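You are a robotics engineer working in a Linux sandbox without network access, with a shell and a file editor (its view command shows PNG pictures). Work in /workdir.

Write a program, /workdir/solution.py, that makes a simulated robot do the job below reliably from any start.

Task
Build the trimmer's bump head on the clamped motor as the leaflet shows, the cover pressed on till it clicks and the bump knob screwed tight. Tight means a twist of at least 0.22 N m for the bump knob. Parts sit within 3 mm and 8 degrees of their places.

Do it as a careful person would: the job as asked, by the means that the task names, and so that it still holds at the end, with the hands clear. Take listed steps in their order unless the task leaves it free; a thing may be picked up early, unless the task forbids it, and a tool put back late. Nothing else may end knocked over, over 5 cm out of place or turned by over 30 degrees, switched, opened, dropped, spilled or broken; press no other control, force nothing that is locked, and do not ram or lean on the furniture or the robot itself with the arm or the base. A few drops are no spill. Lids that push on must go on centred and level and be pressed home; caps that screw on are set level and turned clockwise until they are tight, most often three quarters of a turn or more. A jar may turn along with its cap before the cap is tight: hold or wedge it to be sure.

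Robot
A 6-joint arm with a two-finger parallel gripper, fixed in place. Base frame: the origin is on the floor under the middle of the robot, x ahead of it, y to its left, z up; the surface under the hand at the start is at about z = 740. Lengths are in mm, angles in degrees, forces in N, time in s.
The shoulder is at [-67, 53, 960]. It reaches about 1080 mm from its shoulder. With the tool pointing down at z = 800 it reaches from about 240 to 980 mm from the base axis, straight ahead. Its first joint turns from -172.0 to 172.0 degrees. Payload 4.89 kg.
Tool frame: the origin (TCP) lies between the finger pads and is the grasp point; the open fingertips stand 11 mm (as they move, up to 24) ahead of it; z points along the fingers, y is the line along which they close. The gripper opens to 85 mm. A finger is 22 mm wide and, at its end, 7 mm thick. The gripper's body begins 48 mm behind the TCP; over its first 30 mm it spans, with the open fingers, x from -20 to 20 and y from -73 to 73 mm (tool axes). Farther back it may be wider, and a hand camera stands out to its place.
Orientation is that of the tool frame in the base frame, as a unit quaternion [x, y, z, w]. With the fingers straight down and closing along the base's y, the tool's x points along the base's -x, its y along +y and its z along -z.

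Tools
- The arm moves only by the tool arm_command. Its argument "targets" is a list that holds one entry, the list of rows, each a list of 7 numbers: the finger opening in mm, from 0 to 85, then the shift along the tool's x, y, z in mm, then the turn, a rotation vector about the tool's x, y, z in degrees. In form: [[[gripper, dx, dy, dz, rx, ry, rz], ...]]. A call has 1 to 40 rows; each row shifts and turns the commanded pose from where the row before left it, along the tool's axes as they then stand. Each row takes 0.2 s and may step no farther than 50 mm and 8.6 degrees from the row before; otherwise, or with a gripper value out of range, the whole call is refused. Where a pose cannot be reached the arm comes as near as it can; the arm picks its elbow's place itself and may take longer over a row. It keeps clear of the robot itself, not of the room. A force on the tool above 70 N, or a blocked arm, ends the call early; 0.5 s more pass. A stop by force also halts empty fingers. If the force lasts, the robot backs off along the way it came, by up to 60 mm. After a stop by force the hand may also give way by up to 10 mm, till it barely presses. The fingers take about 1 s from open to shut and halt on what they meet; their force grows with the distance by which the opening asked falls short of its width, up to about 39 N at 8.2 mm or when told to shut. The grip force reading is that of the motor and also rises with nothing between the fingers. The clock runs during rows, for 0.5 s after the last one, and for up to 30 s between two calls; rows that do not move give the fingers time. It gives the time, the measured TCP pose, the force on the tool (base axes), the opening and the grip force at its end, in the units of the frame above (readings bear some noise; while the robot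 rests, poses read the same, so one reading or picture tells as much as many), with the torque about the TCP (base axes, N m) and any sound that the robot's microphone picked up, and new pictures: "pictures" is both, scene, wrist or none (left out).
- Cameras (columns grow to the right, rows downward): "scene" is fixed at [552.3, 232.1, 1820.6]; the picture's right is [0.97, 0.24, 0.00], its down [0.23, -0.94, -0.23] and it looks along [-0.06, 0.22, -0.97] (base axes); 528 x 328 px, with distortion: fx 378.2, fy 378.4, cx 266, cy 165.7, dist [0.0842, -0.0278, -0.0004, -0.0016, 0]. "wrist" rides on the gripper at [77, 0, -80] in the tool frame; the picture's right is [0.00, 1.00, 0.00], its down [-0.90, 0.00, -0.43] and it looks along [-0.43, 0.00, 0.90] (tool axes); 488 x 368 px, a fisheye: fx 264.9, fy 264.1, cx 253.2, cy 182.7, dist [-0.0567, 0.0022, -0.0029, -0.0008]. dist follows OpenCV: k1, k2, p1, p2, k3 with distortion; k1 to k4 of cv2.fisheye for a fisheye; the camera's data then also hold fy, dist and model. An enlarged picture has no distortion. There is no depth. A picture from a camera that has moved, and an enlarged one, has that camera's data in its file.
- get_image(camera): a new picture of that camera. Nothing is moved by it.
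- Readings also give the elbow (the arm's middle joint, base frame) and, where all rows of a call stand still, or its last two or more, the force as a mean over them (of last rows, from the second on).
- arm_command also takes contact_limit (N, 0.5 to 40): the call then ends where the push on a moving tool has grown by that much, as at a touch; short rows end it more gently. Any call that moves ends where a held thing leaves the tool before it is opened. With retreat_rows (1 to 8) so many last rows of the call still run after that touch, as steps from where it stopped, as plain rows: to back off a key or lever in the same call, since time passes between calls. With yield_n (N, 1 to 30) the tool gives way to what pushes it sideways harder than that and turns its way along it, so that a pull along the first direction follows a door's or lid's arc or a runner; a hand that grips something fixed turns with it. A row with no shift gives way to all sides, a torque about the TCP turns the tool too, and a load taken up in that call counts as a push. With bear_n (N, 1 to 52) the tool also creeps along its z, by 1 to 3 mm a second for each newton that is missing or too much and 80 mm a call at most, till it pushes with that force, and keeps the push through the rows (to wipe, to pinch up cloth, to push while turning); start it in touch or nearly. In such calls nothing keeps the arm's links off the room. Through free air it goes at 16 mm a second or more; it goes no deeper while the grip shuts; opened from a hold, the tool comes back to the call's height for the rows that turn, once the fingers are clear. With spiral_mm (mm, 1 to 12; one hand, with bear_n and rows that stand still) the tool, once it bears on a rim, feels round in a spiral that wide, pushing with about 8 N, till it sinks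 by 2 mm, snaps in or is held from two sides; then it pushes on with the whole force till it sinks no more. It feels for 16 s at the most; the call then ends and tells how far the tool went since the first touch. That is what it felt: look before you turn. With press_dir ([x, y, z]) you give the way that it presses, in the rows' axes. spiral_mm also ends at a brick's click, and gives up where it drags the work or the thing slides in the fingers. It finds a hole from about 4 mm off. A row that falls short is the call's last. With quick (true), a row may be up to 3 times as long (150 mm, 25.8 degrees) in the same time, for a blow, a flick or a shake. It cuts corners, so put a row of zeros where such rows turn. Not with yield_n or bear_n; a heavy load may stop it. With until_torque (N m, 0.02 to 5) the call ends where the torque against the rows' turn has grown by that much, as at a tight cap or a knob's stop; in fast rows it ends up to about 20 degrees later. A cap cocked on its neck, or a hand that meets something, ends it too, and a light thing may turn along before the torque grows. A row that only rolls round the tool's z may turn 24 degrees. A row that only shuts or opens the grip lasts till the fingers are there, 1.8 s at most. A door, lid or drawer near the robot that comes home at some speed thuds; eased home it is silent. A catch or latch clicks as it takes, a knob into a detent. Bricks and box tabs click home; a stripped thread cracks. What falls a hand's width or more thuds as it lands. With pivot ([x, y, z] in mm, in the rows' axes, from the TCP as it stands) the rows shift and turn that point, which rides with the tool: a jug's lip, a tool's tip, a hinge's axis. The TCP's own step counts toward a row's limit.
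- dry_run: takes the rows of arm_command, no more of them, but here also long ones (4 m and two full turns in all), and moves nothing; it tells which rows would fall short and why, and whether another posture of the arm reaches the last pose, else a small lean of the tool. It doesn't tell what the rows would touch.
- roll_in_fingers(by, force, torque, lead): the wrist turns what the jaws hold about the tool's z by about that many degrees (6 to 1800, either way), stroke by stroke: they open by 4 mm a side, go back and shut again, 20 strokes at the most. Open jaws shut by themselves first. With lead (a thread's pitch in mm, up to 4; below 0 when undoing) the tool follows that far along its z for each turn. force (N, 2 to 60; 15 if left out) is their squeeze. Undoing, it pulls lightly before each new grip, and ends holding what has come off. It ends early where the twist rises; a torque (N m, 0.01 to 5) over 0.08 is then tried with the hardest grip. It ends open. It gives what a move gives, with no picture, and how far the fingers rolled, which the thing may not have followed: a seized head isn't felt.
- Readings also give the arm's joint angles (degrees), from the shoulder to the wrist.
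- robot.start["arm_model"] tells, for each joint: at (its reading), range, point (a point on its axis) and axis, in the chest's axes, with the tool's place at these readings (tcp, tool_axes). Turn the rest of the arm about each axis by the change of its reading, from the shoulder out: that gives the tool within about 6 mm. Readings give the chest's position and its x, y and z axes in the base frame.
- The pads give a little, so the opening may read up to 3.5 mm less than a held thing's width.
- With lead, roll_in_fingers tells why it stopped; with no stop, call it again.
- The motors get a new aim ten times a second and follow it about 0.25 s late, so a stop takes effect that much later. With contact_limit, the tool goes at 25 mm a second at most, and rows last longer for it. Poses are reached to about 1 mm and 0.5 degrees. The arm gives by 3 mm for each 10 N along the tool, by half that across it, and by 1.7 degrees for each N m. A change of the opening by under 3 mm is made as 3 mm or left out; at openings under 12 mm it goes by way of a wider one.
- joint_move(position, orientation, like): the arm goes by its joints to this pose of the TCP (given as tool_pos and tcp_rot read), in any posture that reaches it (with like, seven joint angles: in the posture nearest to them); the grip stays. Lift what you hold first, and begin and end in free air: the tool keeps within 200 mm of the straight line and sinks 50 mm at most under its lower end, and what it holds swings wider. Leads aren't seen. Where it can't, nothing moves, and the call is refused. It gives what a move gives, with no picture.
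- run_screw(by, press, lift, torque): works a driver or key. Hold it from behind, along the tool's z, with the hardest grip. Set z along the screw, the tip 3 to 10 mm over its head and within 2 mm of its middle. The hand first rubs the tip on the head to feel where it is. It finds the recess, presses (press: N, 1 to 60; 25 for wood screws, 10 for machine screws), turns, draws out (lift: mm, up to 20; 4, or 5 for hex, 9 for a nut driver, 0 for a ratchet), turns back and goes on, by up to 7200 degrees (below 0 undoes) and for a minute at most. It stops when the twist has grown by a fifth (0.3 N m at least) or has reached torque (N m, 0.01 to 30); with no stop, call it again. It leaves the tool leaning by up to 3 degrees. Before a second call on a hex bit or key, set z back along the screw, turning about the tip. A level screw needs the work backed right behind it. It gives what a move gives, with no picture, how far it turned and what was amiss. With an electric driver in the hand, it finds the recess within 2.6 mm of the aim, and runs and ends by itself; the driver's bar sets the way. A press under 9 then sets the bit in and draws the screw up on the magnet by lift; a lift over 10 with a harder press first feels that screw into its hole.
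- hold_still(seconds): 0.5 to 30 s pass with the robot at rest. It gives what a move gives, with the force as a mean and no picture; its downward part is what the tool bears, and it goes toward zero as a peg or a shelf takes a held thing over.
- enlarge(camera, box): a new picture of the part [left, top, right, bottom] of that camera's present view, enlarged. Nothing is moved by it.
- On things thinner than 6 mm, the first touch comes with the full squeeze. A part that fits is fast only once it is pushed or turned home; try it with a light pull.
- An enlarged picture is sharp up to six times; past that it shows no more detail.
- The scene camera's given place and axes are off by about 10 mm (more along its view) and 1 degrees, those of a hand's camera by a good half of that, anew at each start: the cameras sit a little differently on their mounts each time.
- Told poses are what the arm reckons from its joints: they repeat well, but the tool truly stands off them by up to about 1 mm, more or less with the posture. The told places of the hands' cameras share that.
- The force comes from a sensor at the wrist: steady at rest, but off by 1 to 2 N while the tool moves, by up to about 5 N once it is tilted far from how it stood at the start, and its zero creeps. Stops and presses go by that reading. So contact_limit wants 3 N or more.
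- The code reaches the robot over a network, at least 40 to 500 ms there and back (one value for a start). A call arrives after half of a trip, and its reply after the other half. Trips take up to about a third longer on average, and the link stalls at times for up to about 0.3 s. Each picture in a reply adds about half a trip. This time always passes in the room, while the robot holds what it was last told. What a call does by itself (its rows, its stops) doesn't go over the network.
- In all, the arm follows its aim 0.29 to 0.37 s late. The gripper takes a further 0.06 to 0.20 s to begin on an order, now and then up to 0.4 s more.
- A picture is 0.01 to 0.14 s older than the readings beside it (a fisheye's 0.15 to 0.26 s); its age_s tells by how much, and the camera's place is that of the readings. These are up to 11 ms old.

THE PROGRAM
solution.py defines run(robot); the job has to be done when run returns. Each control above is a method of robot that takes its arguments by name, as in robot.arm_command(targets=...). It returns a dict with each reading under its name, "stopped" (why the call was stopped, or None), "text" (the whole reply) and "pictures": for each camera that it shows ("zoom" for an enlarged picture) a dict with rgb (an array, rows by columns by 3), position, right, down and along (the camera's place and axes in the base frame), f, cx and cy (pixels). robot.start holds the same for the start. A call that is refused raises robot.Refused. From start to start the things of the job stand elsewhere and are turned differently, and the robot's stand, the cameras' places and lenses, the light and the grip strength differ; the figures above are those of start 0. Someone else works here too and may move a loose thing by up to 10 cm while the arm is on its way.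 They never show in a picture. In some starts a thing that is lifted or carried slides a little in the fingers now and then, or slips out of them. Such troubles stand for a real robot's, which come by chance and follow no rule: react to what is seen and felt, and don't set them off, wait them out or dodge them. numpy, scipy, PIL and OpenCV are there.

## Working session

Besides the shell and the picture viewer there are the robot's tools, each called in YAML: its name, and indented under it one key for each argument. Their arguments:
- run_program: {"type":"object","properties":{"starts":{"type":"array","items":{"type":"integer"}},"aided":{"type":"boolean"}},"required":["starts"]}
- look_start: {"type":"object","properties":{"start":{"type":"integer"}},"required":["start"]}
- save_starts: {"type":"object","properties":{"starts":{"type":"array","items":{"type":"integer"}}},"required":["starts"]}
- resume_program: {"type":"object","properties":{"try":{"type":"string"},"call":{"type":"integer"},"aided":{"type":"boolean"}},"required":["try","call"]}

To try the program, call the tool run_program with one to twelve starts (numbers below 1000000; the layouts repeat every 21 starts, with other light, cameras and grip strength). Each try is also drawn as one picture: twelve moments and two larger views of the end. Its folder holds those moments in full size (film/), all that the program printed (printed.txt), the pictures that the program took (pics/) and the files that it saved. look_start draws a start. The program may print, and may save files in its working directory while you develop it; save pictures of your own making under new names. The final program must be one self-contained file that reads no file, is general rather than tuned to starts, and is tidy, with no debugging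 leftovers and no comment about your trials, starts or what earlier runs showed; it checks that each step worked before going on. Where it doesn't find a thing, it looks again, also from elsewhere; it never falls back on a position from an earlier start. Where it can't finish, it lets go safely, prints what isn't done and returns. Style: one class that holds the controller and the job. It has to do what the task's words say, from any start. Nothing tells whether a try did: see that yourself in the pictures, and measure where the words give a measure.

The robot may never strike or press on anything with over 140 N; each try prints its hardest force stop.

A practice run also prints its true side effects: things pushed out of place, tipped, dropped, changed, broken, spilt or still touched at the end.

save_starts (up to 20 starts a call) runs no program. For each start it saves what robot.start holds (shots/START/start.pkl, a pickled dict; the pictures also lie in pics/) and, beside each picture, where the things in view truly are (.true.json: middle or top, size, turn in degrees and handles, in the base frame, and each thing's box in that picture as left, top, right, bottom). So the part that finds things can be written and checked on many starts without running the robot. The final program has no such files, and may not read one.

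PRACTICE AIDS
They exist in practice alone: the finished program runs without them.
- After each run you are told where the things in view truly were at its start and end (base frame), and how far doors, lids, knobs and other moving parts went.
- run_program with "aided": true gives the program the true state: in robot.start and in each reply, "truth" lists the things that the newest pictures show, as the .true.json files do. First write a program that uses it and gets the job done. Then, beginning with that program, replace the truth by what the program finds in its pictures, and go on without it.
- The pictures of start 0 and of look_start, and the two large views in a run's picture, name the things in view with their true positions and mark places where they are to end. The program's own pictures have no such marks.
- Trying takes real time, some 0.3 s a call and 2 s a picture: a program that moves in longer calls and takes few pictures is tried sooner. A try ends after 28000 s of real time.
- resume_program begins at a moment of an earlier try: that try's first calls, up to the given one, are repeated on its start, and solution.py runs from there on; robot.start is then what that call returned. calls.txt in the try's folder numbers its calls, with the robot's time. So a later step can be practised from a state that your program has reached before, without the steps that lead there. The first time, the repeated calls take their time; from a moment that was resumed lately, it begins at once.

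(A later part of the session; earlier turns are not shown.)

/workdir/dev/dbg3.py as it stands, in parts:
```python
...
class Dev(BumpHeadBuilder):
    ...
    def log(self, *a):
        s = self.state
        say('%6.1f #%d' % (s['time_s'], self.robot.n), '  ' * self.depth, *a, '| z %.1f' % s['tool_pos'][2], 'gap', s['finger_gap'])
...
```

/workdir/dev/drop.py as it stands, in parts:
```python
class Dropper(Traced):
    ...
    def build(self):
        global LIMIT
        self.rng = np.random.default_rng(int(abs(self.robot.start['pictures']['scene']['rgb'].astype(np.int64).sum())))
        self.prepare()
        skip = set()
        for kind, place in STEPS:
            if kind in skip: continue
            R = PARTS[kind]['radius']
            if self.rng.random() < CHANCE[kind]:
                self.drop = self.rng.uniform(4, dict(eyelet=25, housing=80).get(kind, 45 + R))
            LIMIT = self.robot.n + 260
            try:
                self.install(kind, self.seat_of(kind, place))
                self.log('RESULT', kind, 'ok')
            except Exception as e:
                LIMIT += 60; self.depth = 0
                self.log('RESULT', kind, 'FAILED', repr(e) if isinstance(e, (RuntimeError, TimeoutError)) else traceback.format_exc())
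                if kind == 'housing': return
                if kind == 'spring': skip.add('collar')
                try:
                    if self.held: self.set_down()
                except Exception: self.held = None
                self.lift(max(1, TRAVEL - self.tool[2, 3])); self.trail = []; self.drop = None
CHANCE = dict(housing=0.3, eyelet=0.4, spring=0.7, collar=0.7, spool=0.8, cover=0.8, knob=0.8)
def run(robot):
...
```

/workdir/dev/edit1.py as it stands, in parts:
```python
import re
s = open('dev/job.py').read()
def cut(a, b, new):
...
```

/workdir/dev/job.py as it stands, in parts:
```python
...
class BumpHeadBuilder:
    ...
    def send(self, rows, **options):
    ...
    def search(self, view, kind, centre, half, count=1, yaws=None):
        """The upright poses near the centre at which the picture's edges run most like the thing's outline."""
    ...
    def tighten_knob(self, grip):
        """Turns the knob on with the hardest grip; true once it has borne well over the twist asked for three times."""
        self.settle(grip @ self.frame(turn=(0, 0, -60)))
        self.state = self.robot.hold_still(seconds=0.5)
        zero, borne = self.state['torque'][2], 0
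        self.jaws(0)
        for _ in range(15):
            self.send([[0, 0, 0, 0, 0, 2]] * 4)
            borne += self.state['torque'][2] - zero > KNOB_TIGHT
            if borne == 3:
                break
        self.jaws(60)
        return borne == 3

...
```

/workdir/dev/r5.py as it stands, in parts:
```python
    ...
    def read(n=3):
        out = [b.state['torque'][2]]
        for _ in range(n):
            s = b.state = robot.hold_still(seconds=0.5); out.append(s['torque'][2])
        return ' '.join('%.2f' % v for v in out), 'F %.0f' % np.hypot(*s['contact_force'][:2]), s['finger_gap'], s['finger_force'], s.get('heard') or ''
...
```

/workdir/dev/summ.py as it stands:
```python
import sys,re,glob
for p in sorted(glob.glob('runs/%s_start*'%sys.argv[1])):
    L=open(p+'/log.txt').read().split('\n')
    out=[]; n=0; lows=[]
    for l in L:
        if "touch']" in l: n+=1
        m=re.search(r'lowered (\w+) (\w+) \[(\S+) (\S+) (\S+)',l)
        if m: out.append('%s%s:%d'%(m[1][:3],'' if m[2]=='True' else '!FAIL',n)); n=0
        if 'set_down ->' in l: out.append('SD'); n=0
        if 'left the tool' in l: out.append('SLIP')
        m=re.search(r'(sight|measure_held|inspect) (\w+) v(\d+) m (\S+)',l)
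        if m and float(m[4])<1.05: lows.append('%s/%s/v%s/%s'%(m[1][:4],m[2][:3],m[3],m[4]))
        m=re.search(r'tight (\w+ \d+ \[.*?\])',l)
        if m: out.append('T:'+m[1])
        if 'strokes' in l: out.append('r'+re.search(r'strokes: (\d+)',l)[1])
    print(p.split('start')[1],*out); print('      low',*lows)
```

run_program:
  starts: [84,85,86,87,88,89,90,91,92,93]
  aided: true

```text
start 84: the program ran to its end; ended at 746 s after 323 calls; force stops 0; side effects: none; picture: runs/029_start84/film.png
truly, at the start (base frame, mm): spool housing middle [518.0, 340.0, 758.0], turned 101.0 degrees; line eyelet middle [601.0, 570.0, 748.0], turned -22.0 degrees; line eyelet middle [600.0, 731.0, 748.0], turned -60.0 degrees; coil spring middle [512.0, 564.0, 751.0], turned -55.0 degrees; thrust collar middle [557.0, 581.0, 744.0], turned 113.0 degrees; wound spool middle [889.0, 241.0, 763.0], turned 128.0 degrees; housing cover middle [468.0, 658.0, 749.0], turned -74.0 degrees; bump knob middle [718.0, 309.0, 753.0], turned 120.0 degrees
truly, at the end (base frame, mm): housing cover middle [655.0, 442.0, 830.0], turned -98.0 degrees; bump knob middle [654.0, 442.0, 853.0], turned 99.0 degrees; leaflet middle [800.0, 733.0, 873.0], turned -45.0 degrees
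built 8 calls 323

start 85: the program ran to its end; ended at 656 s after 361 calls; force stops 0; side effects: none; picture: runs/029_start85/film.png
truly, at the start (base frame, mm): spool housing middle [466.0, 641.0, 758.0], turned -51.0 degrees; line eyelet middle [722.0, 692.0, 748.0], turned 74.0 degrees; line eyelet middle [664.0, 392.0, 748.0], turned -75.0 degrees; coil spring middle [493.0, 472.0, 751.0], turned 148.0 degrees; thrust collar middle [619.0, 409.0, 744.0], turned 145.0 degrees; wound spool middle [884.0, 299.0, 763.0], turned -168.0 degrees; housing cover middle [310.0, 710.0, 749.0], turned 60.0 degrees; bump knob middle [848.0, 455.0, 753.0], turned -41.0 degrees
truly, at the end (base frame, mm): housing cover middle [619.0, 548.0, 830.0], turned 38.0 degrees; bump knob middle [619.0, 548.0, 853.0], turned -50.0 degrees; leaflet middle [866.0, 803.0, 873.0], turned -35.0 degrees
built 8 calls 361

start 86: the program ran to its end; ended at 681 s after 325 calls; force stops 0; side effects: none; picture: runs/029_start86/film.png
truly, at the start (base frame, mm): spool housing middle [553.0, 591.0, 758.0], turned -31.0 degrees; line eyelet middle [804.0, 367.0, 748.0], turned 127.0 degrees; line eyelet middle [841.0, 500.0, 748.0], turned -98.0 degrees; coil spring middle [673.0, 375.0, 751.0], turned -128.0 degrees; thrust collar middle [702.0, 592.0, 744.0], turned -145.0 degrees; wound spool middle [725.0, 209.0, 763.0], turned -133.0 degrees; housing cover middle [419.0, 692.0, 749.0], turned 156.0 degrees; bump knob middle [827.0, 298.0, 753.0], turned 97.0 degrees
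truly, at the end (base frame, mm): housing cover middle [690.0, 478.0, 830.0], turned 124.0 degrees; bump knob middle [689.0, 478.0, 853.0], turned 99.0 degrees; leaflet middle [968.0, 705.0, 873.0], turned -50.0 degrees
built 8 calls 325

start 87: the program ran to its end; ended at 747 s after 337 calls; force stops 0; side effects: none; picture: runs/029_start87/film.png
truly, at the start (base frame, mm): spool housing middle [466.0, 467.0, 758.0], turned -151.0 degrees; line eyelet middle [498.0, 332.0, 748.0], turned -72.0 degrees; line eyelet middle [663.0, 553.0, 748.0], turned -68.0 degrees; coil spring middle [989.0, 238.0, 751.0], turned 27.0 degrees; thrust collar middle [926.0, 325.0, 744.0], turned -25.0 degrees; wound spool middle [705.0, 160.0, 763.0], turned -155.0 degrees; housing cover middle [394.0, 704.0, 749.0], turned -139.0 degrees; bump knob middle [603.0, 352.0, 753.0], turned -127.0 degrees
truly, at the end (base frame, mm): housing cover middle [654.0, 443.0, 830.0], turned 177.0 degrees; bump knob middle [654.0, 442.0, 853.0], turned -141.0 degrees; leaflet middle [790.0, 774.0, 873.0], turned -55.0 degrees
built 8 calls 337

start 88: the program ran to its end; ended at 777 s after 379 calls; force stops 0; side effects: none; picture: runs/029_start88/film.png
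truly, at the start (base frame, mm): spool housing middle [486.0, 277.0, 758.0], turned -27.0 degrees; line eyelet middle [617.0, 568.0, 748.0], turned -163.0 degrees; line eyelet middle [623.0, 496.0, 748.0], turned -63.0 degrees; coil spring middle [588.0, 234.0, 751.0], turned 166.0 degrees; thrust collar middle [781.0, 390.0, 744.0], turned 54.0 degrees; wound spool middle [696.0, 124.0, 763.0], turned -168.0 degrees; housing cover middle [498.0, 525.0, 749.0], turned 154.0 degrees; bump knob middle [951.0, 262.0, 753.0], turned 78.0 degrees
truly, at the end (base frame, mm): spool housing middle [654.0, 371.0, 808.0], turned -47.0 degrees; housing cover middle [654.0, 371.0, 830.0], turned 126.0 degrees; bump knob middle [654.0, 371.0, 853.0], turned -32.0 degrees; leaflet middle [868.0, 646.0, 873.0], turned -47.0 degrees
Trouble with the housing: the part slipped out of the fingers.
Trouble with the cover: the part slipped out of the fingers.
built 8 calls 379

start 89: the program ran to its end; ended at 695 s after 339 calls; force stops 0; side effects: none; picture: runs/029_start89/film.png
truly, at the start (base frame, mm): spool housing middle [504.0, 465.0, 758.0], turned -52.0 degrees; line eyelet middle [569.0, 669.0, 748.0], turned -138.0 degrees; line eyelet middle [533.0, 609.0, 748.0], turned 12.0 degrees; coil spring middle [728.0, 500.0, 751.0], turned 163.0 degrees; thrust collar middle [765.0, 327.0, 744.0], turned -111.0 degrees; wound spool middle [629.0, 350.0, 763.0], turned 71.0 degrees; housing cover middle [385.0, 730.0, 749.0], turned -54.0 degrees; bump knob middle [694.0, 418.0, 753.0], turned 148.0 degrees
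truly, at the end (base frame, mm): housing cover middle [619.0, 548.0, 830.0], turned -70.0 degrees; bump knob middle [619.0, 548.0, 853.0], turned 125.0 degrees; leaflet middle [893.0, 675.0, 873.0], turned -54.0 degrees
Trouble with the spool: the part slipped out of the fingers.
built 8 calls 339

start 90: the program ran to its end; ended at 728 s after 352 calls; force stops 0; side effects: none; picture: runs/029_start90/film.png
truly, at the start (base frame, mm): spool housing middle [560.0, -421.0, 758.0], turned -22.0 degrees; line eyelet middle [745.0, -533.0, 748.0], turned -46.0 degrees; line eyelet middle [653.0, -509.0, 748.0], turned 88.0 degrees; coil spring middle [294.0, -574.0, 751.0], turned -28.0 degrees; thrust collar middle [493.0, -636.0, 744.0], turned -56.0 degrees; wound spool middle [444.0, -342.0, 763.0], turned 15.0 degrees; housing cover middle [582.0, -223.0, 749.0], turned 136.0 degrees; bump knob middle [383.0, -633.0, 753.0], turned 150.0 degrees
truly, at the end (base frame, mm): housing cover middle [442.0, -513.0, 830.0], turned 107.0 degrees; bump knob middle [442.0, -513.0, 853.0], turned 129.0 degrees; leaflet middle [609.0, -786.0, 873.0], turned -137.0 degrees
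built 8 calls 352

start 91: the program ran to its end; ended at 665 s after 308 calls; force stops 0; side effects: none; picture: runs/029_start91/film.png
truly, at the start (base frame, mm): spool housing middle [475.0, 490.0, 758.0], turned -4.0 degrees; line eyelet middle [615.0, 685.0, 748.0], turned 127.0 degrees; line eyelet middle [668.0, 640.0, 748.0], turned 60.0 degrees; coil spring middle [865.0, 318.0, 751.0], turned -55.0 degrees; thrust collar middle [623.0, 352.0, 744.0], turned -178.0 degrees; wound spool middle [859.0, 498.0, 763.0], turned -41.0 degrees; housing cover middle [552.0, 752.0, 749.0], turned 147.0 degrees; bump knob middle [652.0, 273.0, 753.0], turned 45.0 degrees
truly, at the end (base frame, mm): housing cover middle [655.0, 513.0, 830.0], turned 132.0 degrees; bump knob middle [654.0, 513.0, 853.0], turned 43.0 degrees; leaflet middle [906.0, 737.0, 873.0], turned -35.0 degrees
built 8 calls 308

start 92: the program ran to its end; ended at 777 s after 389 calls; force stops 0; side effects: none; picture: runs/029_start92/film.png
truly, at the start (base frame, mm): spool housing middle [572.0, 637.0, 758.0], turned -32.0 degrees; line eyelet middle [633.0, 419.0, 748.0], turned 76.0 degrees; line eyelet middle [817.0, 530.0, 748.0], turned -169.0 degrees; coil spring middle [650.0, 596.0, 751.0], turned -43.0 degrees; thrust collar middle [846.0, 350.0, 744.0], turned -23.0 degrees; wound spool middle [744.0, 621.0, 763.0], turned -160.0 degrees; housing cover middle [415.0, 678.0, 749.0], turned -143.0 degrees; bump knob middle [755.0, 240.0, 753.0], turned 149.0 degrees
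truly, at the end (base frame, mm): housing cover middle [690.0, 478.0, 830.0], turned -167.0 degrees; bump knob middle [689.0, 477.0, 853.0], turned 130.0 degrees; leaflet middle [958.0, 715.0, 873.0], turned -45.0 degrees
Trouble with the eyelet: the part slipped out of the fingers.
Trouble with the knob: the part slipped out of the fingers.
built 8 calls 389

start 93: the program ran to its end; ended at 891 s after 380 calls; force stops 0; side effects: none; picture: runs/029_start93/film.png
truly, at the start (base frame, mm): spool housing middle [450.0, 383.0, 758.0], turned -139.0 degrees; line eyelet middle [540.0, 792.0, 748.0], turned -177.0 degrees; line eyelet middle [565.0, 395.0, 748.0], turned 76.0 degrees; coil spring middle [703.0, 463.0, 751.0], turned 92.0 degrees; thrust collar middle [577.0, 275.0, 744.0], turned -175.0 degrees; wound spool middle [763.0, 557.0, 763.0], turned 58.0 degrees; housing cover middle [290.0, 646.0, 749.0], turned 81.0 degrees; bump knob middle [835.0, 180.0, 753.0], turned 135.0 degrees
truly, at the end (base frame, mm): housing cover middle [583.0, 513.0, 830.0], turned 57.0 degrees; bump knob middle [583.0, 513.0, 853.0], turned 126.0 degrees; leaflet middle [845.0, 760.0, 873.0], turned -41.0 degrees
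Trouble with the cover: the part slipped out of the fingers.
Trouble with the knob: the part slipped out of the fingers.
built 8 calls 380
```

```bash
cd /workdir; python3 dev/summ.py 029 | cut -c1-200; python3 - <<'E'
import re,glob
for p in sorted(glob.glob('runs/029_start*')):
    L=open(p+'/log.txt').read().split('\n')
    a=[l for l in L if 'measure_held knob' in l][-1]; z=[l for l in L if 'inspect knob' in l][-1]
    y=lambda l: float(re.search(r'yaw (\S+)',l)[1])
    print(p[-2:],'past %.0f'%((y(a)-y(z)+90)%360-90),end='; ')
print()
for p in sorted(glob.glob('runs/02[09]_start*')+glob.glob('runs/018_start*')):
    L=open(p+'/log.txt').read().split('\n')
    e=[l for l in L if 'lowered eyelet' in l]
    for l in L:
        if 'left the tool' in l: print(p[-2:],re.search(r'row (\d+)',l)[1],re.search(r'\] (\[.*?\]) F',l)[1],end=' | ')
E
```

```text
84 hou:0 eye:1 eye:1 spr:0 col:1 spo:1 cov:1 kno:1 r6 r6 r6 T:True 13 [-0.03, -0.02, -0.03, -0.04, -0.04, -0.04, -0.04, -0.04, 0.48, 0.38, 0.81, 1.08, -0.04]
      low meas/spr/v39/0.87 meas/spo/v49/1.02 meas/spo/v49/1.01
85 hou:0 eye:0 eye:0 spr:0 col:1 spo:0 cov:1 SD kno:1 r6 r6 r6 T:True 12 [0.03, 0.03, 0.02, 0.02, -0.01, 0.0, 0.01, -0.02, 0.93, 0.74, 0.52, 0.0]
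      low meas/eye/v34/1.00
86 hou:1 eye:0 eye:1 spr:0 col:1 spo:1 cov:1 kno:1 r6 r6 r6 T:True 13 [0.01, 0.02, 0.01, 0.02, 0.02, 0.0, 0.01, -0.01, 0.25, 0.58, 0.89, 1.16, 0.01]
      low
87 hou:1 eye:0 eye:2 spr:2 col:1 spo:0 cov:1 kno:1 r6 r6 r6 T:True 7 [0.0, -0.12, 0.44, 0.65, 0.88, 1.18, -0.02]
      low sigh/spr/v37/0.03
88 SLIP hou:0 eye:1 eye:1 spr:1 col:1 spo:1 SLIP cov:1 SD kno:2 r6 r6 r6 T:True 13 [0.03, 0.04, 0.02, 0.24, 0.28, 0.32, 0.34, 0.36, 0.48, 0.57, 0.6, 0.55, 0.05]
      low
89 hou:1 eye:1 eye:0 spr:1 col:1 SLIP spo:1 cov:1 kno:1 r6 r6 r6 T:True 7 [-0.02, 0.0, -0.18, 0.7, 1.16, 0.9, -0.01]
      low meas/spr/v38/1.00 sigh/spo/v47/0.15
90 hou:1 eye:1 eye:1 spr:1 col:1 spo:1 cov:1 kno:1 r6 r6 r6 T:True 9 [-0.03, -0.03, -0.02, -0.12, 0.38, 0.58, 0.83, 0.93, -0.03]
      low
91 hou:1 eye:0 eye:1 spr:1 col:0 spo:0 cov:1 kno:1 r6 r6 r6 T:True 13 [-0.03, -0.02, -0.04, -0.02, -0.05, -0.03, -0.07, 0.38, 0.38, 0.69, 0.86, 0.72, -0.03]
      low
92 hou:1 eye:1 SLIP SD eye:0 spr:1 col:1 spo:2 cov:1 SLIP kno:1 r6 r6 r6 T:True 11 [0.01, 0.01, 0.01, 0.02, 0.02, 0.0, 0.46, 0.58, 0.84, 0.9, 0.01]
      low meas/eye/v29/1.02
93 hou:1 eye:1 eye:0 spr:1 col:2 spo:2 SLIP cov:1 SLIP kno:1 r6 r6 r6 T:True 12 [0.01, 0.02, 0.01, 0.0, 0.02, 0.01, 0.02, -0.04, 0.91, 0.94, 0.69, 0.01]
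      low
84 past 21; 85 past 21; 86 past 21; 87 past 23; 88 past 122; 89 past 25; 90 past 21; 91 past 18; 92 past 21; 93 past 25; 
52 10 [529.7, 558.4, 871.7] | 52 4 [300.5, 711.1, 795.8] | 54 8 [556.3, 663.7, 821.6] | 56 10 [596.5, 437.0, 886.3] | 59 4 [304.8, 841.8, 794.6] | 74 7 [461.4, 773.2, 827.5] | 79 5 [490.5, 769.3, 867.2] | 81 15 [602.0, 520.3, 876.7] | 82 4 [458.1, 514.3, 790.9] | 82 14 [686.6, 455.1, 896.2] | 88 6 [536.3, 257.1, 843.6] | 88 13 [611.9, 411.7, 907.1] | 89 10 [592.6, 493.4, 909.7] | 92 9 [731.0, 510.0, 878.5] | 92 9 [727.5, 338.5, 822.2] | 93 4 [290.2, 645.1, 795.1] | 93 11 [747.1, 294.6, 821.9] | 
```

```bash
cd /workdir; python3 - <<'E'
s=open('dev/job.py').read()
def rep(a,b,n=1):
    global s
    assert s.count(a)==n,(a,s.count(a))
    s=s.replace(a,b)
rep("borne well over the twist asked for three times.","twice borne well over the twist asked for.")
rep('''        for _ in range(15):
            self.send([[0, 0, 0, 0, 0, 2]] * 4)''','''        for _ in range(30):
            self.send([[0, 0, 0, 0, 0, 2]] * 2)''')
rep("borne == 3","borne == 2",2)
open('dev/job.py','w').write(s)
s=open('dev/drop.py').read()
rep("self.trail = []; self.drop = None","self.trail = []; self.vain = []; self.drop = None")
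rep("CHANCE = dict(housing=0.3, eyelet=0.4, spring=0.7, collar=0.7, spool=0.8, cover=0.8, knob=0.8)","CHANCE = dict(housing=0.1, eyelet=0.35, spring=0.5, collar=0.5, spool=0.6, cover=0.6, knob=0.8)")
rep("                if kind == 'housing': return\n","                if kind in ('housing', 'cover') or self.robot.n > 650: return\n")
open('dev/drop.py','w').write(s)
E
cp dev/job.py dev/job_v6.py; cat dev/job.py dev/dbg3.py dev/drop.py > solution.py; python3 -c "import ast;ast.parse(open('solution.py').read())"; cat dev/summ2.py
```

```text
import sys,re,glob
for p in sorted(glob.glob('runs/%s_start*'%sys.argv[1])):
    out=[]
    for l in open(p+'/log.txt').read().split('\n'):
        m=re.search(r'DROP (\w+) d (\d+)',l)
        if m: out.append('\n    drop %s d%s'%(m[1],m[2]))
        m=re.search(r'LANDED \w+ (v\d+) r (\d+) z (\d+) tilt (\d+)',l)
        if m: out.append('[%s r%s z%s t%s]'%m.groups())
        if 'left the tool' in l: out.append('SLIP')
        if 'set_down ->' in l: out.append('SD')
        m=re.search(r'#(\d+) +RESULT (\w+) (.*?) \|',l+' |')
        if m: out.append('%s:%s'%(m[2],m[3][:70])+(' #'+m[1] if m[3]!='ok' else ''))
    print(p.split('start')[1],*out)
```

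run_program:
  starts: [94,95,96,97,98,99,100,101,102,103]
  aided: true

```text
start 94: the program ran to its end; ended at 1771 s after 1175 calls; force stops 0; side effects: none; picture: runs/030_start94/film.png
truly, at the start (base frame, mm): spool housing middle [385.0, 431.0, 758.0], turned -166.0 degrees; line eyelet middle [449.0, 698.0, 748.0], turned -56.0 degrees; line eyelet middle [698.0, 582.0, 748.0], turned 66.0 degrees; coil spring middle [434.0, 616.0, 751.0], turned 156.0 degrees; thrust collar middle [563.0, 638.0, 744.0], turned -127.0 degrees; wound spool middle [677.0, 431.0, 763.0], turned 125.0 degrees; housing cover middle [302.0, 712.0, 749.0], turned 72.0 degrees; bump knob middle [778.0, 260.0, 753.0], turned -44.0 degrees
truly, at the end (base frame, mm): spool housing middle [512.0, 513.0, 808.0], turned 135.0 degrees; line eyelet middle [449.0, 698.0, 748.0], turned -56.0 degrees; wound spool middle [513.0, 513.0, 818.0], turned -140.0 degrees; housing cover middle [359.0, 597.0, 750.0], turned 84.0 degrees; trimmer harness box middle [212.0, 990.0, 770.0], turned -41.0 degrees
Trouble with the eyelet: let go.
Trouble with the spring: let go.
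Trouble with the collar: let go.
Trouble with the spool: let go.
Trouble with the cover: let go.
built 4 calls 1178

start 95: the program ran to its end; ended at 1046 s after 540 calls; force stops 0; side effects: none; picture: runs/030_start95/film.png
truly, at the start (base frame, mm): spool housing middle [505.0, 637.0, 758.0], turned 172.0 degrees; line eyelet middle [756.0, 608.0, 748.0], turned -150.0 degrees; line eyelet middle [595.0, 414.0, 748.0], turned -41.0 degrees; coil spring middle [838.0, 237.0, 751.0], turned 122.0 degrees; thrust collar middle [592.0, 507.0, 744.0], turned 125.0 degrees; wound spool middle [818.0, 359.0, 763.0], turned -120.0 degrees; housing cover middle [414.0, 822.0, 749.0], turned -19.0 degrees; bump knob middle [766.0, 481.0, 753.0], turned 36.0 degrees
truly, at the end (base frame, mm): 
Trouble with the collar: let go.
Trouble with the cover: let go.
built 6 calls 541

start 96: the program ran to its end; ended at 1651 s after 751 calls; force stops 0; side effects: none; picture: runs/030_start96/film.png
truly, at the start (base frame, mm): spool housing middle [375.0, 431.0, 758.0], turned -20.0 degrees; line eyelet middle [295.0, 743.0, 748.0], turned 32.0 degrees; line eyelet middle [319.0, 786.0, 748.0], turned 54.0 degrees; coil spring middle [374.0, 784.0, 751.0], turned -62.0 degrees; thrust collar middle [626.0, 618.0, 744.0], turned -152.0 degrees; wound spool middle [751.0, 500.0, 763.0], turned 178.0 degrees; housing cover middle [102.0, 853.0, 749.0], turned -46.0 degrees; bump knob middle [629.0, 683.0, 753.0], turned 51.0 degrees
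truly, at the end (base frame, mm): spool housing middle [403.0, 624.0, 810.0], turned 0.0 degrees; line eyelet middle [358.0, 624.0, 819.0], turned 0.0 degrees; line eyelet middle [448.0, 625.0, 806.0], turned 0.0 degrees; coil spring middle [400.0, 624.0, 813.0], turned -123.0 degrees; thrust collar middle [400.0, 625.0, 828.0], turned -139.0 degrees; wound spool middle [429.0, 615.0, 843.0], turned -120.0 degrees; housing cover middle [224.0, 672.0, 749.0], turned -149.0 degrees; bump knob middle [629.0, 683.0, 753.0], turned 51.0 degrees; leaflet middle [443.0, 948.0, 873.0], turned -5.0 degrees; trimmer harness box middle [-150.0, 750.0, 770.0], turned 4.0 degrees
Trouble with the housing: the part slipped out of the fingers.
Trouble with the spool: let go.
Trouble with the spool: the arm did not get where it was sent.
Trouble with the cover: let go.
Trouble with the cover: the arm did not get where it was sent.
built 5 calls 753

start 97: the program ran to its end; ended at 1001 s after 508 calls; force stops 0; side effects: none; picture: runs/030_start97/film.png
truly, at the start (base frame, mm): spool housing middle [470.0, 675.0, 758.0], turned -52.0 degrees; line eyelet middle [614.0, 612.0, 748.0], turned 33.0 degrees; line eyelet middle [705.0, 388.0, 748.0], turned -170.0 degrees; coil spring middle [576.0, 646.0, 751.0], turned 150.0 degrees; thrust collar middle [455.0, 471.0, 744.0], turned -43.0 degrees; wound spool middle [805.0, 224.0, 763.0], turned -28.0 degrees; housing cover middle [298.0, 571.0, 749.0], turned -3.0 degrees; bump knob middle [792.0, 411.0, 753.0], turned -89.0 degrees
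truly, at the end (base frame, mm): 
Trouble with the cover: let go.
built 6 calls 509

start 98: the program ran to its end; ended at 1109 s after 905 calls; force stops 0; side effects: none; picture: runs/030_start98/film.png
truly, at the start (base frame, mm): spool housing middle [503.0, 323.0, 758.0], turned 130.0 degrees; line eyelet middle [743.0, 316.0, 748.0], turned 100.0 degrees; line eyelet middle [650.0, 207.0, 748.0], turned -165.0 degrees; coil spring middle [873.0, 287.0, 751.0], turned -20.0 degrees; thrust collar middle [988.0, 296.0, 744.0], turned -156.0 degrees; wound spool middle [791.0, 179.0, 763.0], turned -40.0 degrees; housing cover middle [520.0, 522.0, 749.0], turned -107.0 degrees; bump knob middle [932.0, 125.0, 753.0], turned -16.0 degrees
truly, at the end (base frame, mm): spool housing middle [654.0, 371.0, 808.0], turned 139.0 degrees; line eyelet middle [622.0, 378.0, 803.0], turned 33.0 degrees; line eyelet middle [688.0, 341.0, 810.0], turned 139.0 degrees; coil spring middle [682.0, 384.0, 804.0], turned 125.0 degrees; thrust collar middle [988.0, 296.0, 744.0], turned -156.0 degrees; wound spool middle [540.0, 258.0, 763.0], turned -30.0 degrees; housing cover middle [520.0, 522.0, 749.0], turned -107.0 degrees; bump knob middle [932.0, 125.0, 753.0], turned -16.0 degrees; leaflet middle [812.0, 617.0, 873.0], turned -54.0 degrees
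Trouble with the housing: the part slipped out of the fingers.
Trouble with the eyelet: let go.
Trouble with the spring: let go.
Trouble with the spool: let go.
built 2 calls 908

start 99: the program ran to its end; ended at 1282 s after 991 calls; force stops 0; side effects: none; picture: runs/030_start99/film.png
truly, at the start (base frame, mm): spool housing middle [598.0, 722.0, 758.0], turned -49.0 degrees; line eyelet middle [709.0, 655.0, 748.0], turned -142.0 degrees; line eyelet middle [459.0, 490.0, 748.0], turned 123.0 degrees; coil spring middle [517.0, 555.0, 751.0], turned -57.0 degrees; thrust collar middle [667.0, 325.0, 744.0], turned -96.0 degrees; wound spool middle [833.0, 369.0, 763.0], turned -58.0 degrees; housing cover middle [382.0, 668.0, 749.0], turned -143.0 degrees; bump knob middle [804.0, 247.0, 753.0], turned 68.0 degrees
truly, at the end (base frame, mm): spool housing middle [654.0, 513.0, 808.0], turned -47.0 degrees; line eyelet middle [686.0, 480.0, 810.0], turned -50.0 degrees; line eyelet middle [633.0, 487.0, 800.0], turned -121.0 degrees; thrust collar middle [654.0, 513.0, 825.0], turned -69.0 degrees; wound spool middle [541.0, 399.0, 763.0], turned -44.0 degrees; housing cover middle [382.0, 668.0, 749.0], turned -143.0 degrees; bump knob middle [807.0, 244.0, 753.0], turned 70.0 degrees
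Trouble with the eyelet: let go.
Trouble with the spring: let go.
Trouble with the spool: let go.
built 4 calls 993

start 100: the program ran to its end; ended at 1836 s after 921 calls; force stops 0; side effects: none; picture: runs/030_start100/film.png
truly, at the start (base frame, mm): spool housing middle [443.0, 485.0, 758.0], turned 147.0 degrees; line eyelet middle [409.0, 669.0, 748.0], turned 40.0 degrees; line eyelet middle [607.0, 387.0, 748.0], turned 66.0 degrees; coil spring middle [616.0, 326.0, 751.0], turned -29.0 degrees; thrust collar middle [913.0, 303.0, 744.0], turned 165.0 degrees; wound spool middle [824.0, 472.0, 763.0], turned 72.0 degrees; housing cover middle [490.0, 769.0, 749.0], turned -150.0 degrees; bump knob middle [849.0, 337.0, 753.0], turned 79.0 degrees
truly, at the end (base frame, mm): line eyelet middle [409.0, 669.0, 748.0], turned 40.0 degrees; line eyelet middle [747.0, 309.0, 746.0], turned -41.0 degrees; housing cover middle [689.0, 478.0, 830.0], turned 154.0 degrees; bump knob middle [689.0, 477.0, 853.0], turned 21.0 degrees; leaflet middle [907.0, 736.0, 873.0], turned -63.0 degrees
Trouble with the eyelet: let go.
Trouble with the eyelet: there is no way to take hold of it.
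Trouble with the eyelet: there is no way to take hold of it.
Trouble with the eyelet: there is no way to take hold of it.
Trouble with the eyelet: there is no way to take hold of it.
Trouble with the eyelet: there is no way to take hold of it.
Trouble with the eyelet: there is no way to take hold of it.
Trouble with the eyelet: there is no way to take hold of it.
Trouble with the spring: the part slipped out of the fingers.
Trouble with the collar: let go.
Trouble with the collar: the part slipped out of the fingers.
Trouble with the spool: the part slipped out of the fingers.
Trouble with the knob: let go.
Trouble with the knob: the part slipped out of the fingers.
Trouble with the knob: the part slipped out of the fingers.
built 6 calls 923

start 101: the program ran to its end; ended at 1069 s after 574 calls; force stops 0; side effects: none; picture: runs/030_start101/film.png
truly, at the start (base frame, mm): spool housing middle [477.0, 403.0, 758.0], turned 142.0 degrees; line eyelet middle [738.0, 480.0, 748.0], turned -120.0 degrees; line eyelet middle [523.0, 669.0, 748.0], turned -122.0 degrees; coil spring middle [569.0, 703.0, 751.0], turned -53.0 degrees; thrust collar middle [380.0, 548.0, 744.0], turned -4.0 degrees; wound spool middle [674.0, 408.0, 763.0], turned -174.0 degrees; housing cover middle [337.0, 794.0, 749.0], turned -153.0 degrees; bump knob middle [817.0, 363.0, 753.0], turned 130.0 degrees
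truly, at the end (base frame, mm): line eyelet middle [732.0, 489.0, 748.0], turned -120.0 degrees; housing cover middle [548.0, 548.0, 830.0], turned -178.0 degrees; bump knob middle [548.0, 548.0, 853.0], turned 11.0 degrees; leaflet middle [839.0, 694.0, 873.0], turned -38.0 degrees
Trouble with the eyelet: let go.
Trouble with the knob: let go.
built 7 calls 575

start 102: the program ran to its end; ended at 1300 s after 621 calls; force stops 0; side effects: none; picture: runs/030_start102/film.png
truly, at the start (base frame, mm): spool housing middle [477.0, 407.0, 758.0], turned 112.0 degrees; line eyelet middle [616.0, 556.0, 748.0], turned -79.0 degrees; line eyelet middle [555.0, 500.0, 748.0], turned -17.0 degrees; coil spring middle [567.0, 342.0, 751.0], turned -92.0 degrees; thrust collar middle [622.0, 642.0, 744.0], turned -65.0 degrees; wound spool middle [832.0, 361.0, 763.0], turned 29.0 degrees; housing cover middle [479.0, 699.0, 749.0], turned 87.0 degrees; bump knob middle [785.0, 484.0, 753.0], turned 136.0 degrees
truly, at the end (base frame, mm): line eyelet middle [594.0, 505.0, 746.0], turned 67.0 degrees; housing cover middle [654.0, 442.0, 830.0], turned 65.0 degrees; bump knob middle [654.0, 442.0, 853.0], turned 124.0 degrees; leaflet middle [927.0, 597.0, 873.0], turned -39.0 degrees
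Trouble with the eyelet: let go.
Trouble with the cover: let go.
Trouble with the knob: let go.
built 7 calls 622

start 103: the program ran to its end; ended at 1343 s after 751 calls; force stops 0; side effects: trimmer collar on the floor; picture: runs/030_start103/film.png
truly, at the start (base frame, mm): spool housing middle [362.0, 546.0, 758.0], turned -56.0 degrees; line eyelet middle [753.0, 580.0, 748.0], turned 126.0 degrees; line eyelet middle [518.0, 565.0, 748.0], turned -115.0 degrees; coil spring middle [775.0, 232.0, 751.0], turned 83.0 degrees; thrust collar middle [459.0, 515.0, 744.0], turned -143.0 degrees; wound spool middle [881.0, 404.0, 763.0], turned 81.0 degrees; housing cover middle [538.0, 785.0, 749.0], turned 63.0 degrees; bump knob middle [650.0, 349.0, 753.0], turned -113.0 degrees
truly, at the end (base frame, mm): housing cover middle [619.0, 478.0, 830.0], turned -13.0 degrees; bump knob middle [619.0, 477.0, 852.0], turned -64.0 degrees; leaflet middle [913.0, 628.0, 873.0], turned -40.0 degrees
Trouble with the spring: let go.
Trouble with the collar: let go.
Trouble with the spool: the part slipped out of the fingers.
Trouble with the cover: let go.
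Trouble with the knob: let go.
built 7 calls 752
```

```bash
cd /workdir; ls; wc -l dev/job.py; python3 dev/summ2.py 030 | head -150
```

```text
dev
mont.py
pics
runs
shots
solution.py
start0
v
1197 dev/job.py
100 housing:ok 
    drop eyelet d17 [v28 r339 z8 t0] [v28 r149 z6 t90] SD SD SD SD SD eyelet:FAILED TimeoutError('call limit') #341 SD SD SD eyelet:FAILED TimeoutError('call limit') #603 SLIP spring:ok 
    drop collar d51 [v252 r165 z4 t0] SLIP collar:ok SLIP spool:ok cover:ok 
    drop knob d6 [v280 r247 z13 t0] SLIP SLIP knob:ok
101 housing:ok 
    drop eyelet d20 [v28 r201 z8 t0] [v28 r23 z63 t0] eyelet:FAILED TimeoutError('call limit') #343 SD eyelet:ok spring:ok collar:ok spool:ok cover:ok 
    drop knob d35 [v77 r220 z13 t0] knob:ok
102 housing:ok eyelet:ok 
    drop eyelet d19 [v33 r80 z10 t109] [v33 r46 z71 t0] eyelet:FAILED TimeoutError('call limit') #369 spring:ok collar:ok spool:ok 
    drop cover d70 [v221 r78 z51 t58] cover:ok 
    drop knob d59 [v231 r196 z14 t0] SD knob:ok
103 housing:ok eyelet:ok eyelet:ok 
    drop spring d30 [v38 r30 z66 t180] SD spring:ok 
    drop collar d48 collar:FAILED TimeoutError('call limit') #499 SLIP spool:ok 
    drop cover d89 [v255 r61 z58 t70] cover:ok 
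    drop knob d11 [v287 r75 z18 t13] knob:ok
94 housing:ok 
    drop eyelet d13 [v28 r197 z9 t0] [v28 r109 z9 t90] eyelet:FAILED TimeoutError('call limit') #344 SD SD eyelet:FAILED TimeoutError('call limit') #611 SD 
    drop spring d7 [v44 r28 z66 t180] SD spring:ok 
    drop collar d28 [v73 r31 z59 t0] SD collar:ok 
    drop spool d22 [v147 r298 z24 t0] spool:ok 
    drop cover d63 [v157 r217 z11 t178] SLIP SLIP cover:FAILED TimeoutError('call limit') #1178
95 housing:ok SD eyelet:ok eyelet:ok spring:ok 
    drop collar d46 [v49 r62 z6 t165] collar:ok spool:ok 
    drop cover d61 [v64 r180 z8 t180] SLIP SLIP SLIP cover:FAILED TimeoutError('call limit') #541
96 SLIP housing:ok eyelet:ok eyelet:ok spring:ok collar:ok 
    drop spool d16 [v52 r32 z103 t77] spool:FAILED TimeoutError('call limit') #491 
    drop cover d75 [v168 r191 z9 t180] SLIP cover:FAILED TimeoutError('call limit') #753
97 housing:ok eyelet:ok eyelet:ok spring:ok collar:ok spool:ok 
    drop cover d44 [v57 r170 z9 t180] SLIP SLIP SLIP cover:FAILED TimeoutError('call limit') #509
98 SLIP housing:ok eyelet:ok SD 
    drop eyelet d23 [v43 r25 z64 t0] [v43 r47 z71 t0] eyelet:FAILED TimeoutError('call limit') #384 
    drop spring d36 [v185 r30 z65 t90] spring:FAILED TimeoutError('call limit') #646 
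    drop spool d6 [v331 r2 z97 t4] SD spool:FAILED TimeoutError('call limit') #908
99 housing:ok 
    drop eyelet d5 [v28 r153 z9 t0] [v28 r34 z61 t90] SD SD SD SD SD SD eyelet:ok eyelet:FAILED TimeoutError('call limit') #550 
    drop spring d40 [v263 r25 z65 t90] SD SD spring:ok collar:ok 
    drop spool d61 [v331 r283 z24 t0] SD spool:FAILED TimeoutError('call limit') #993
```

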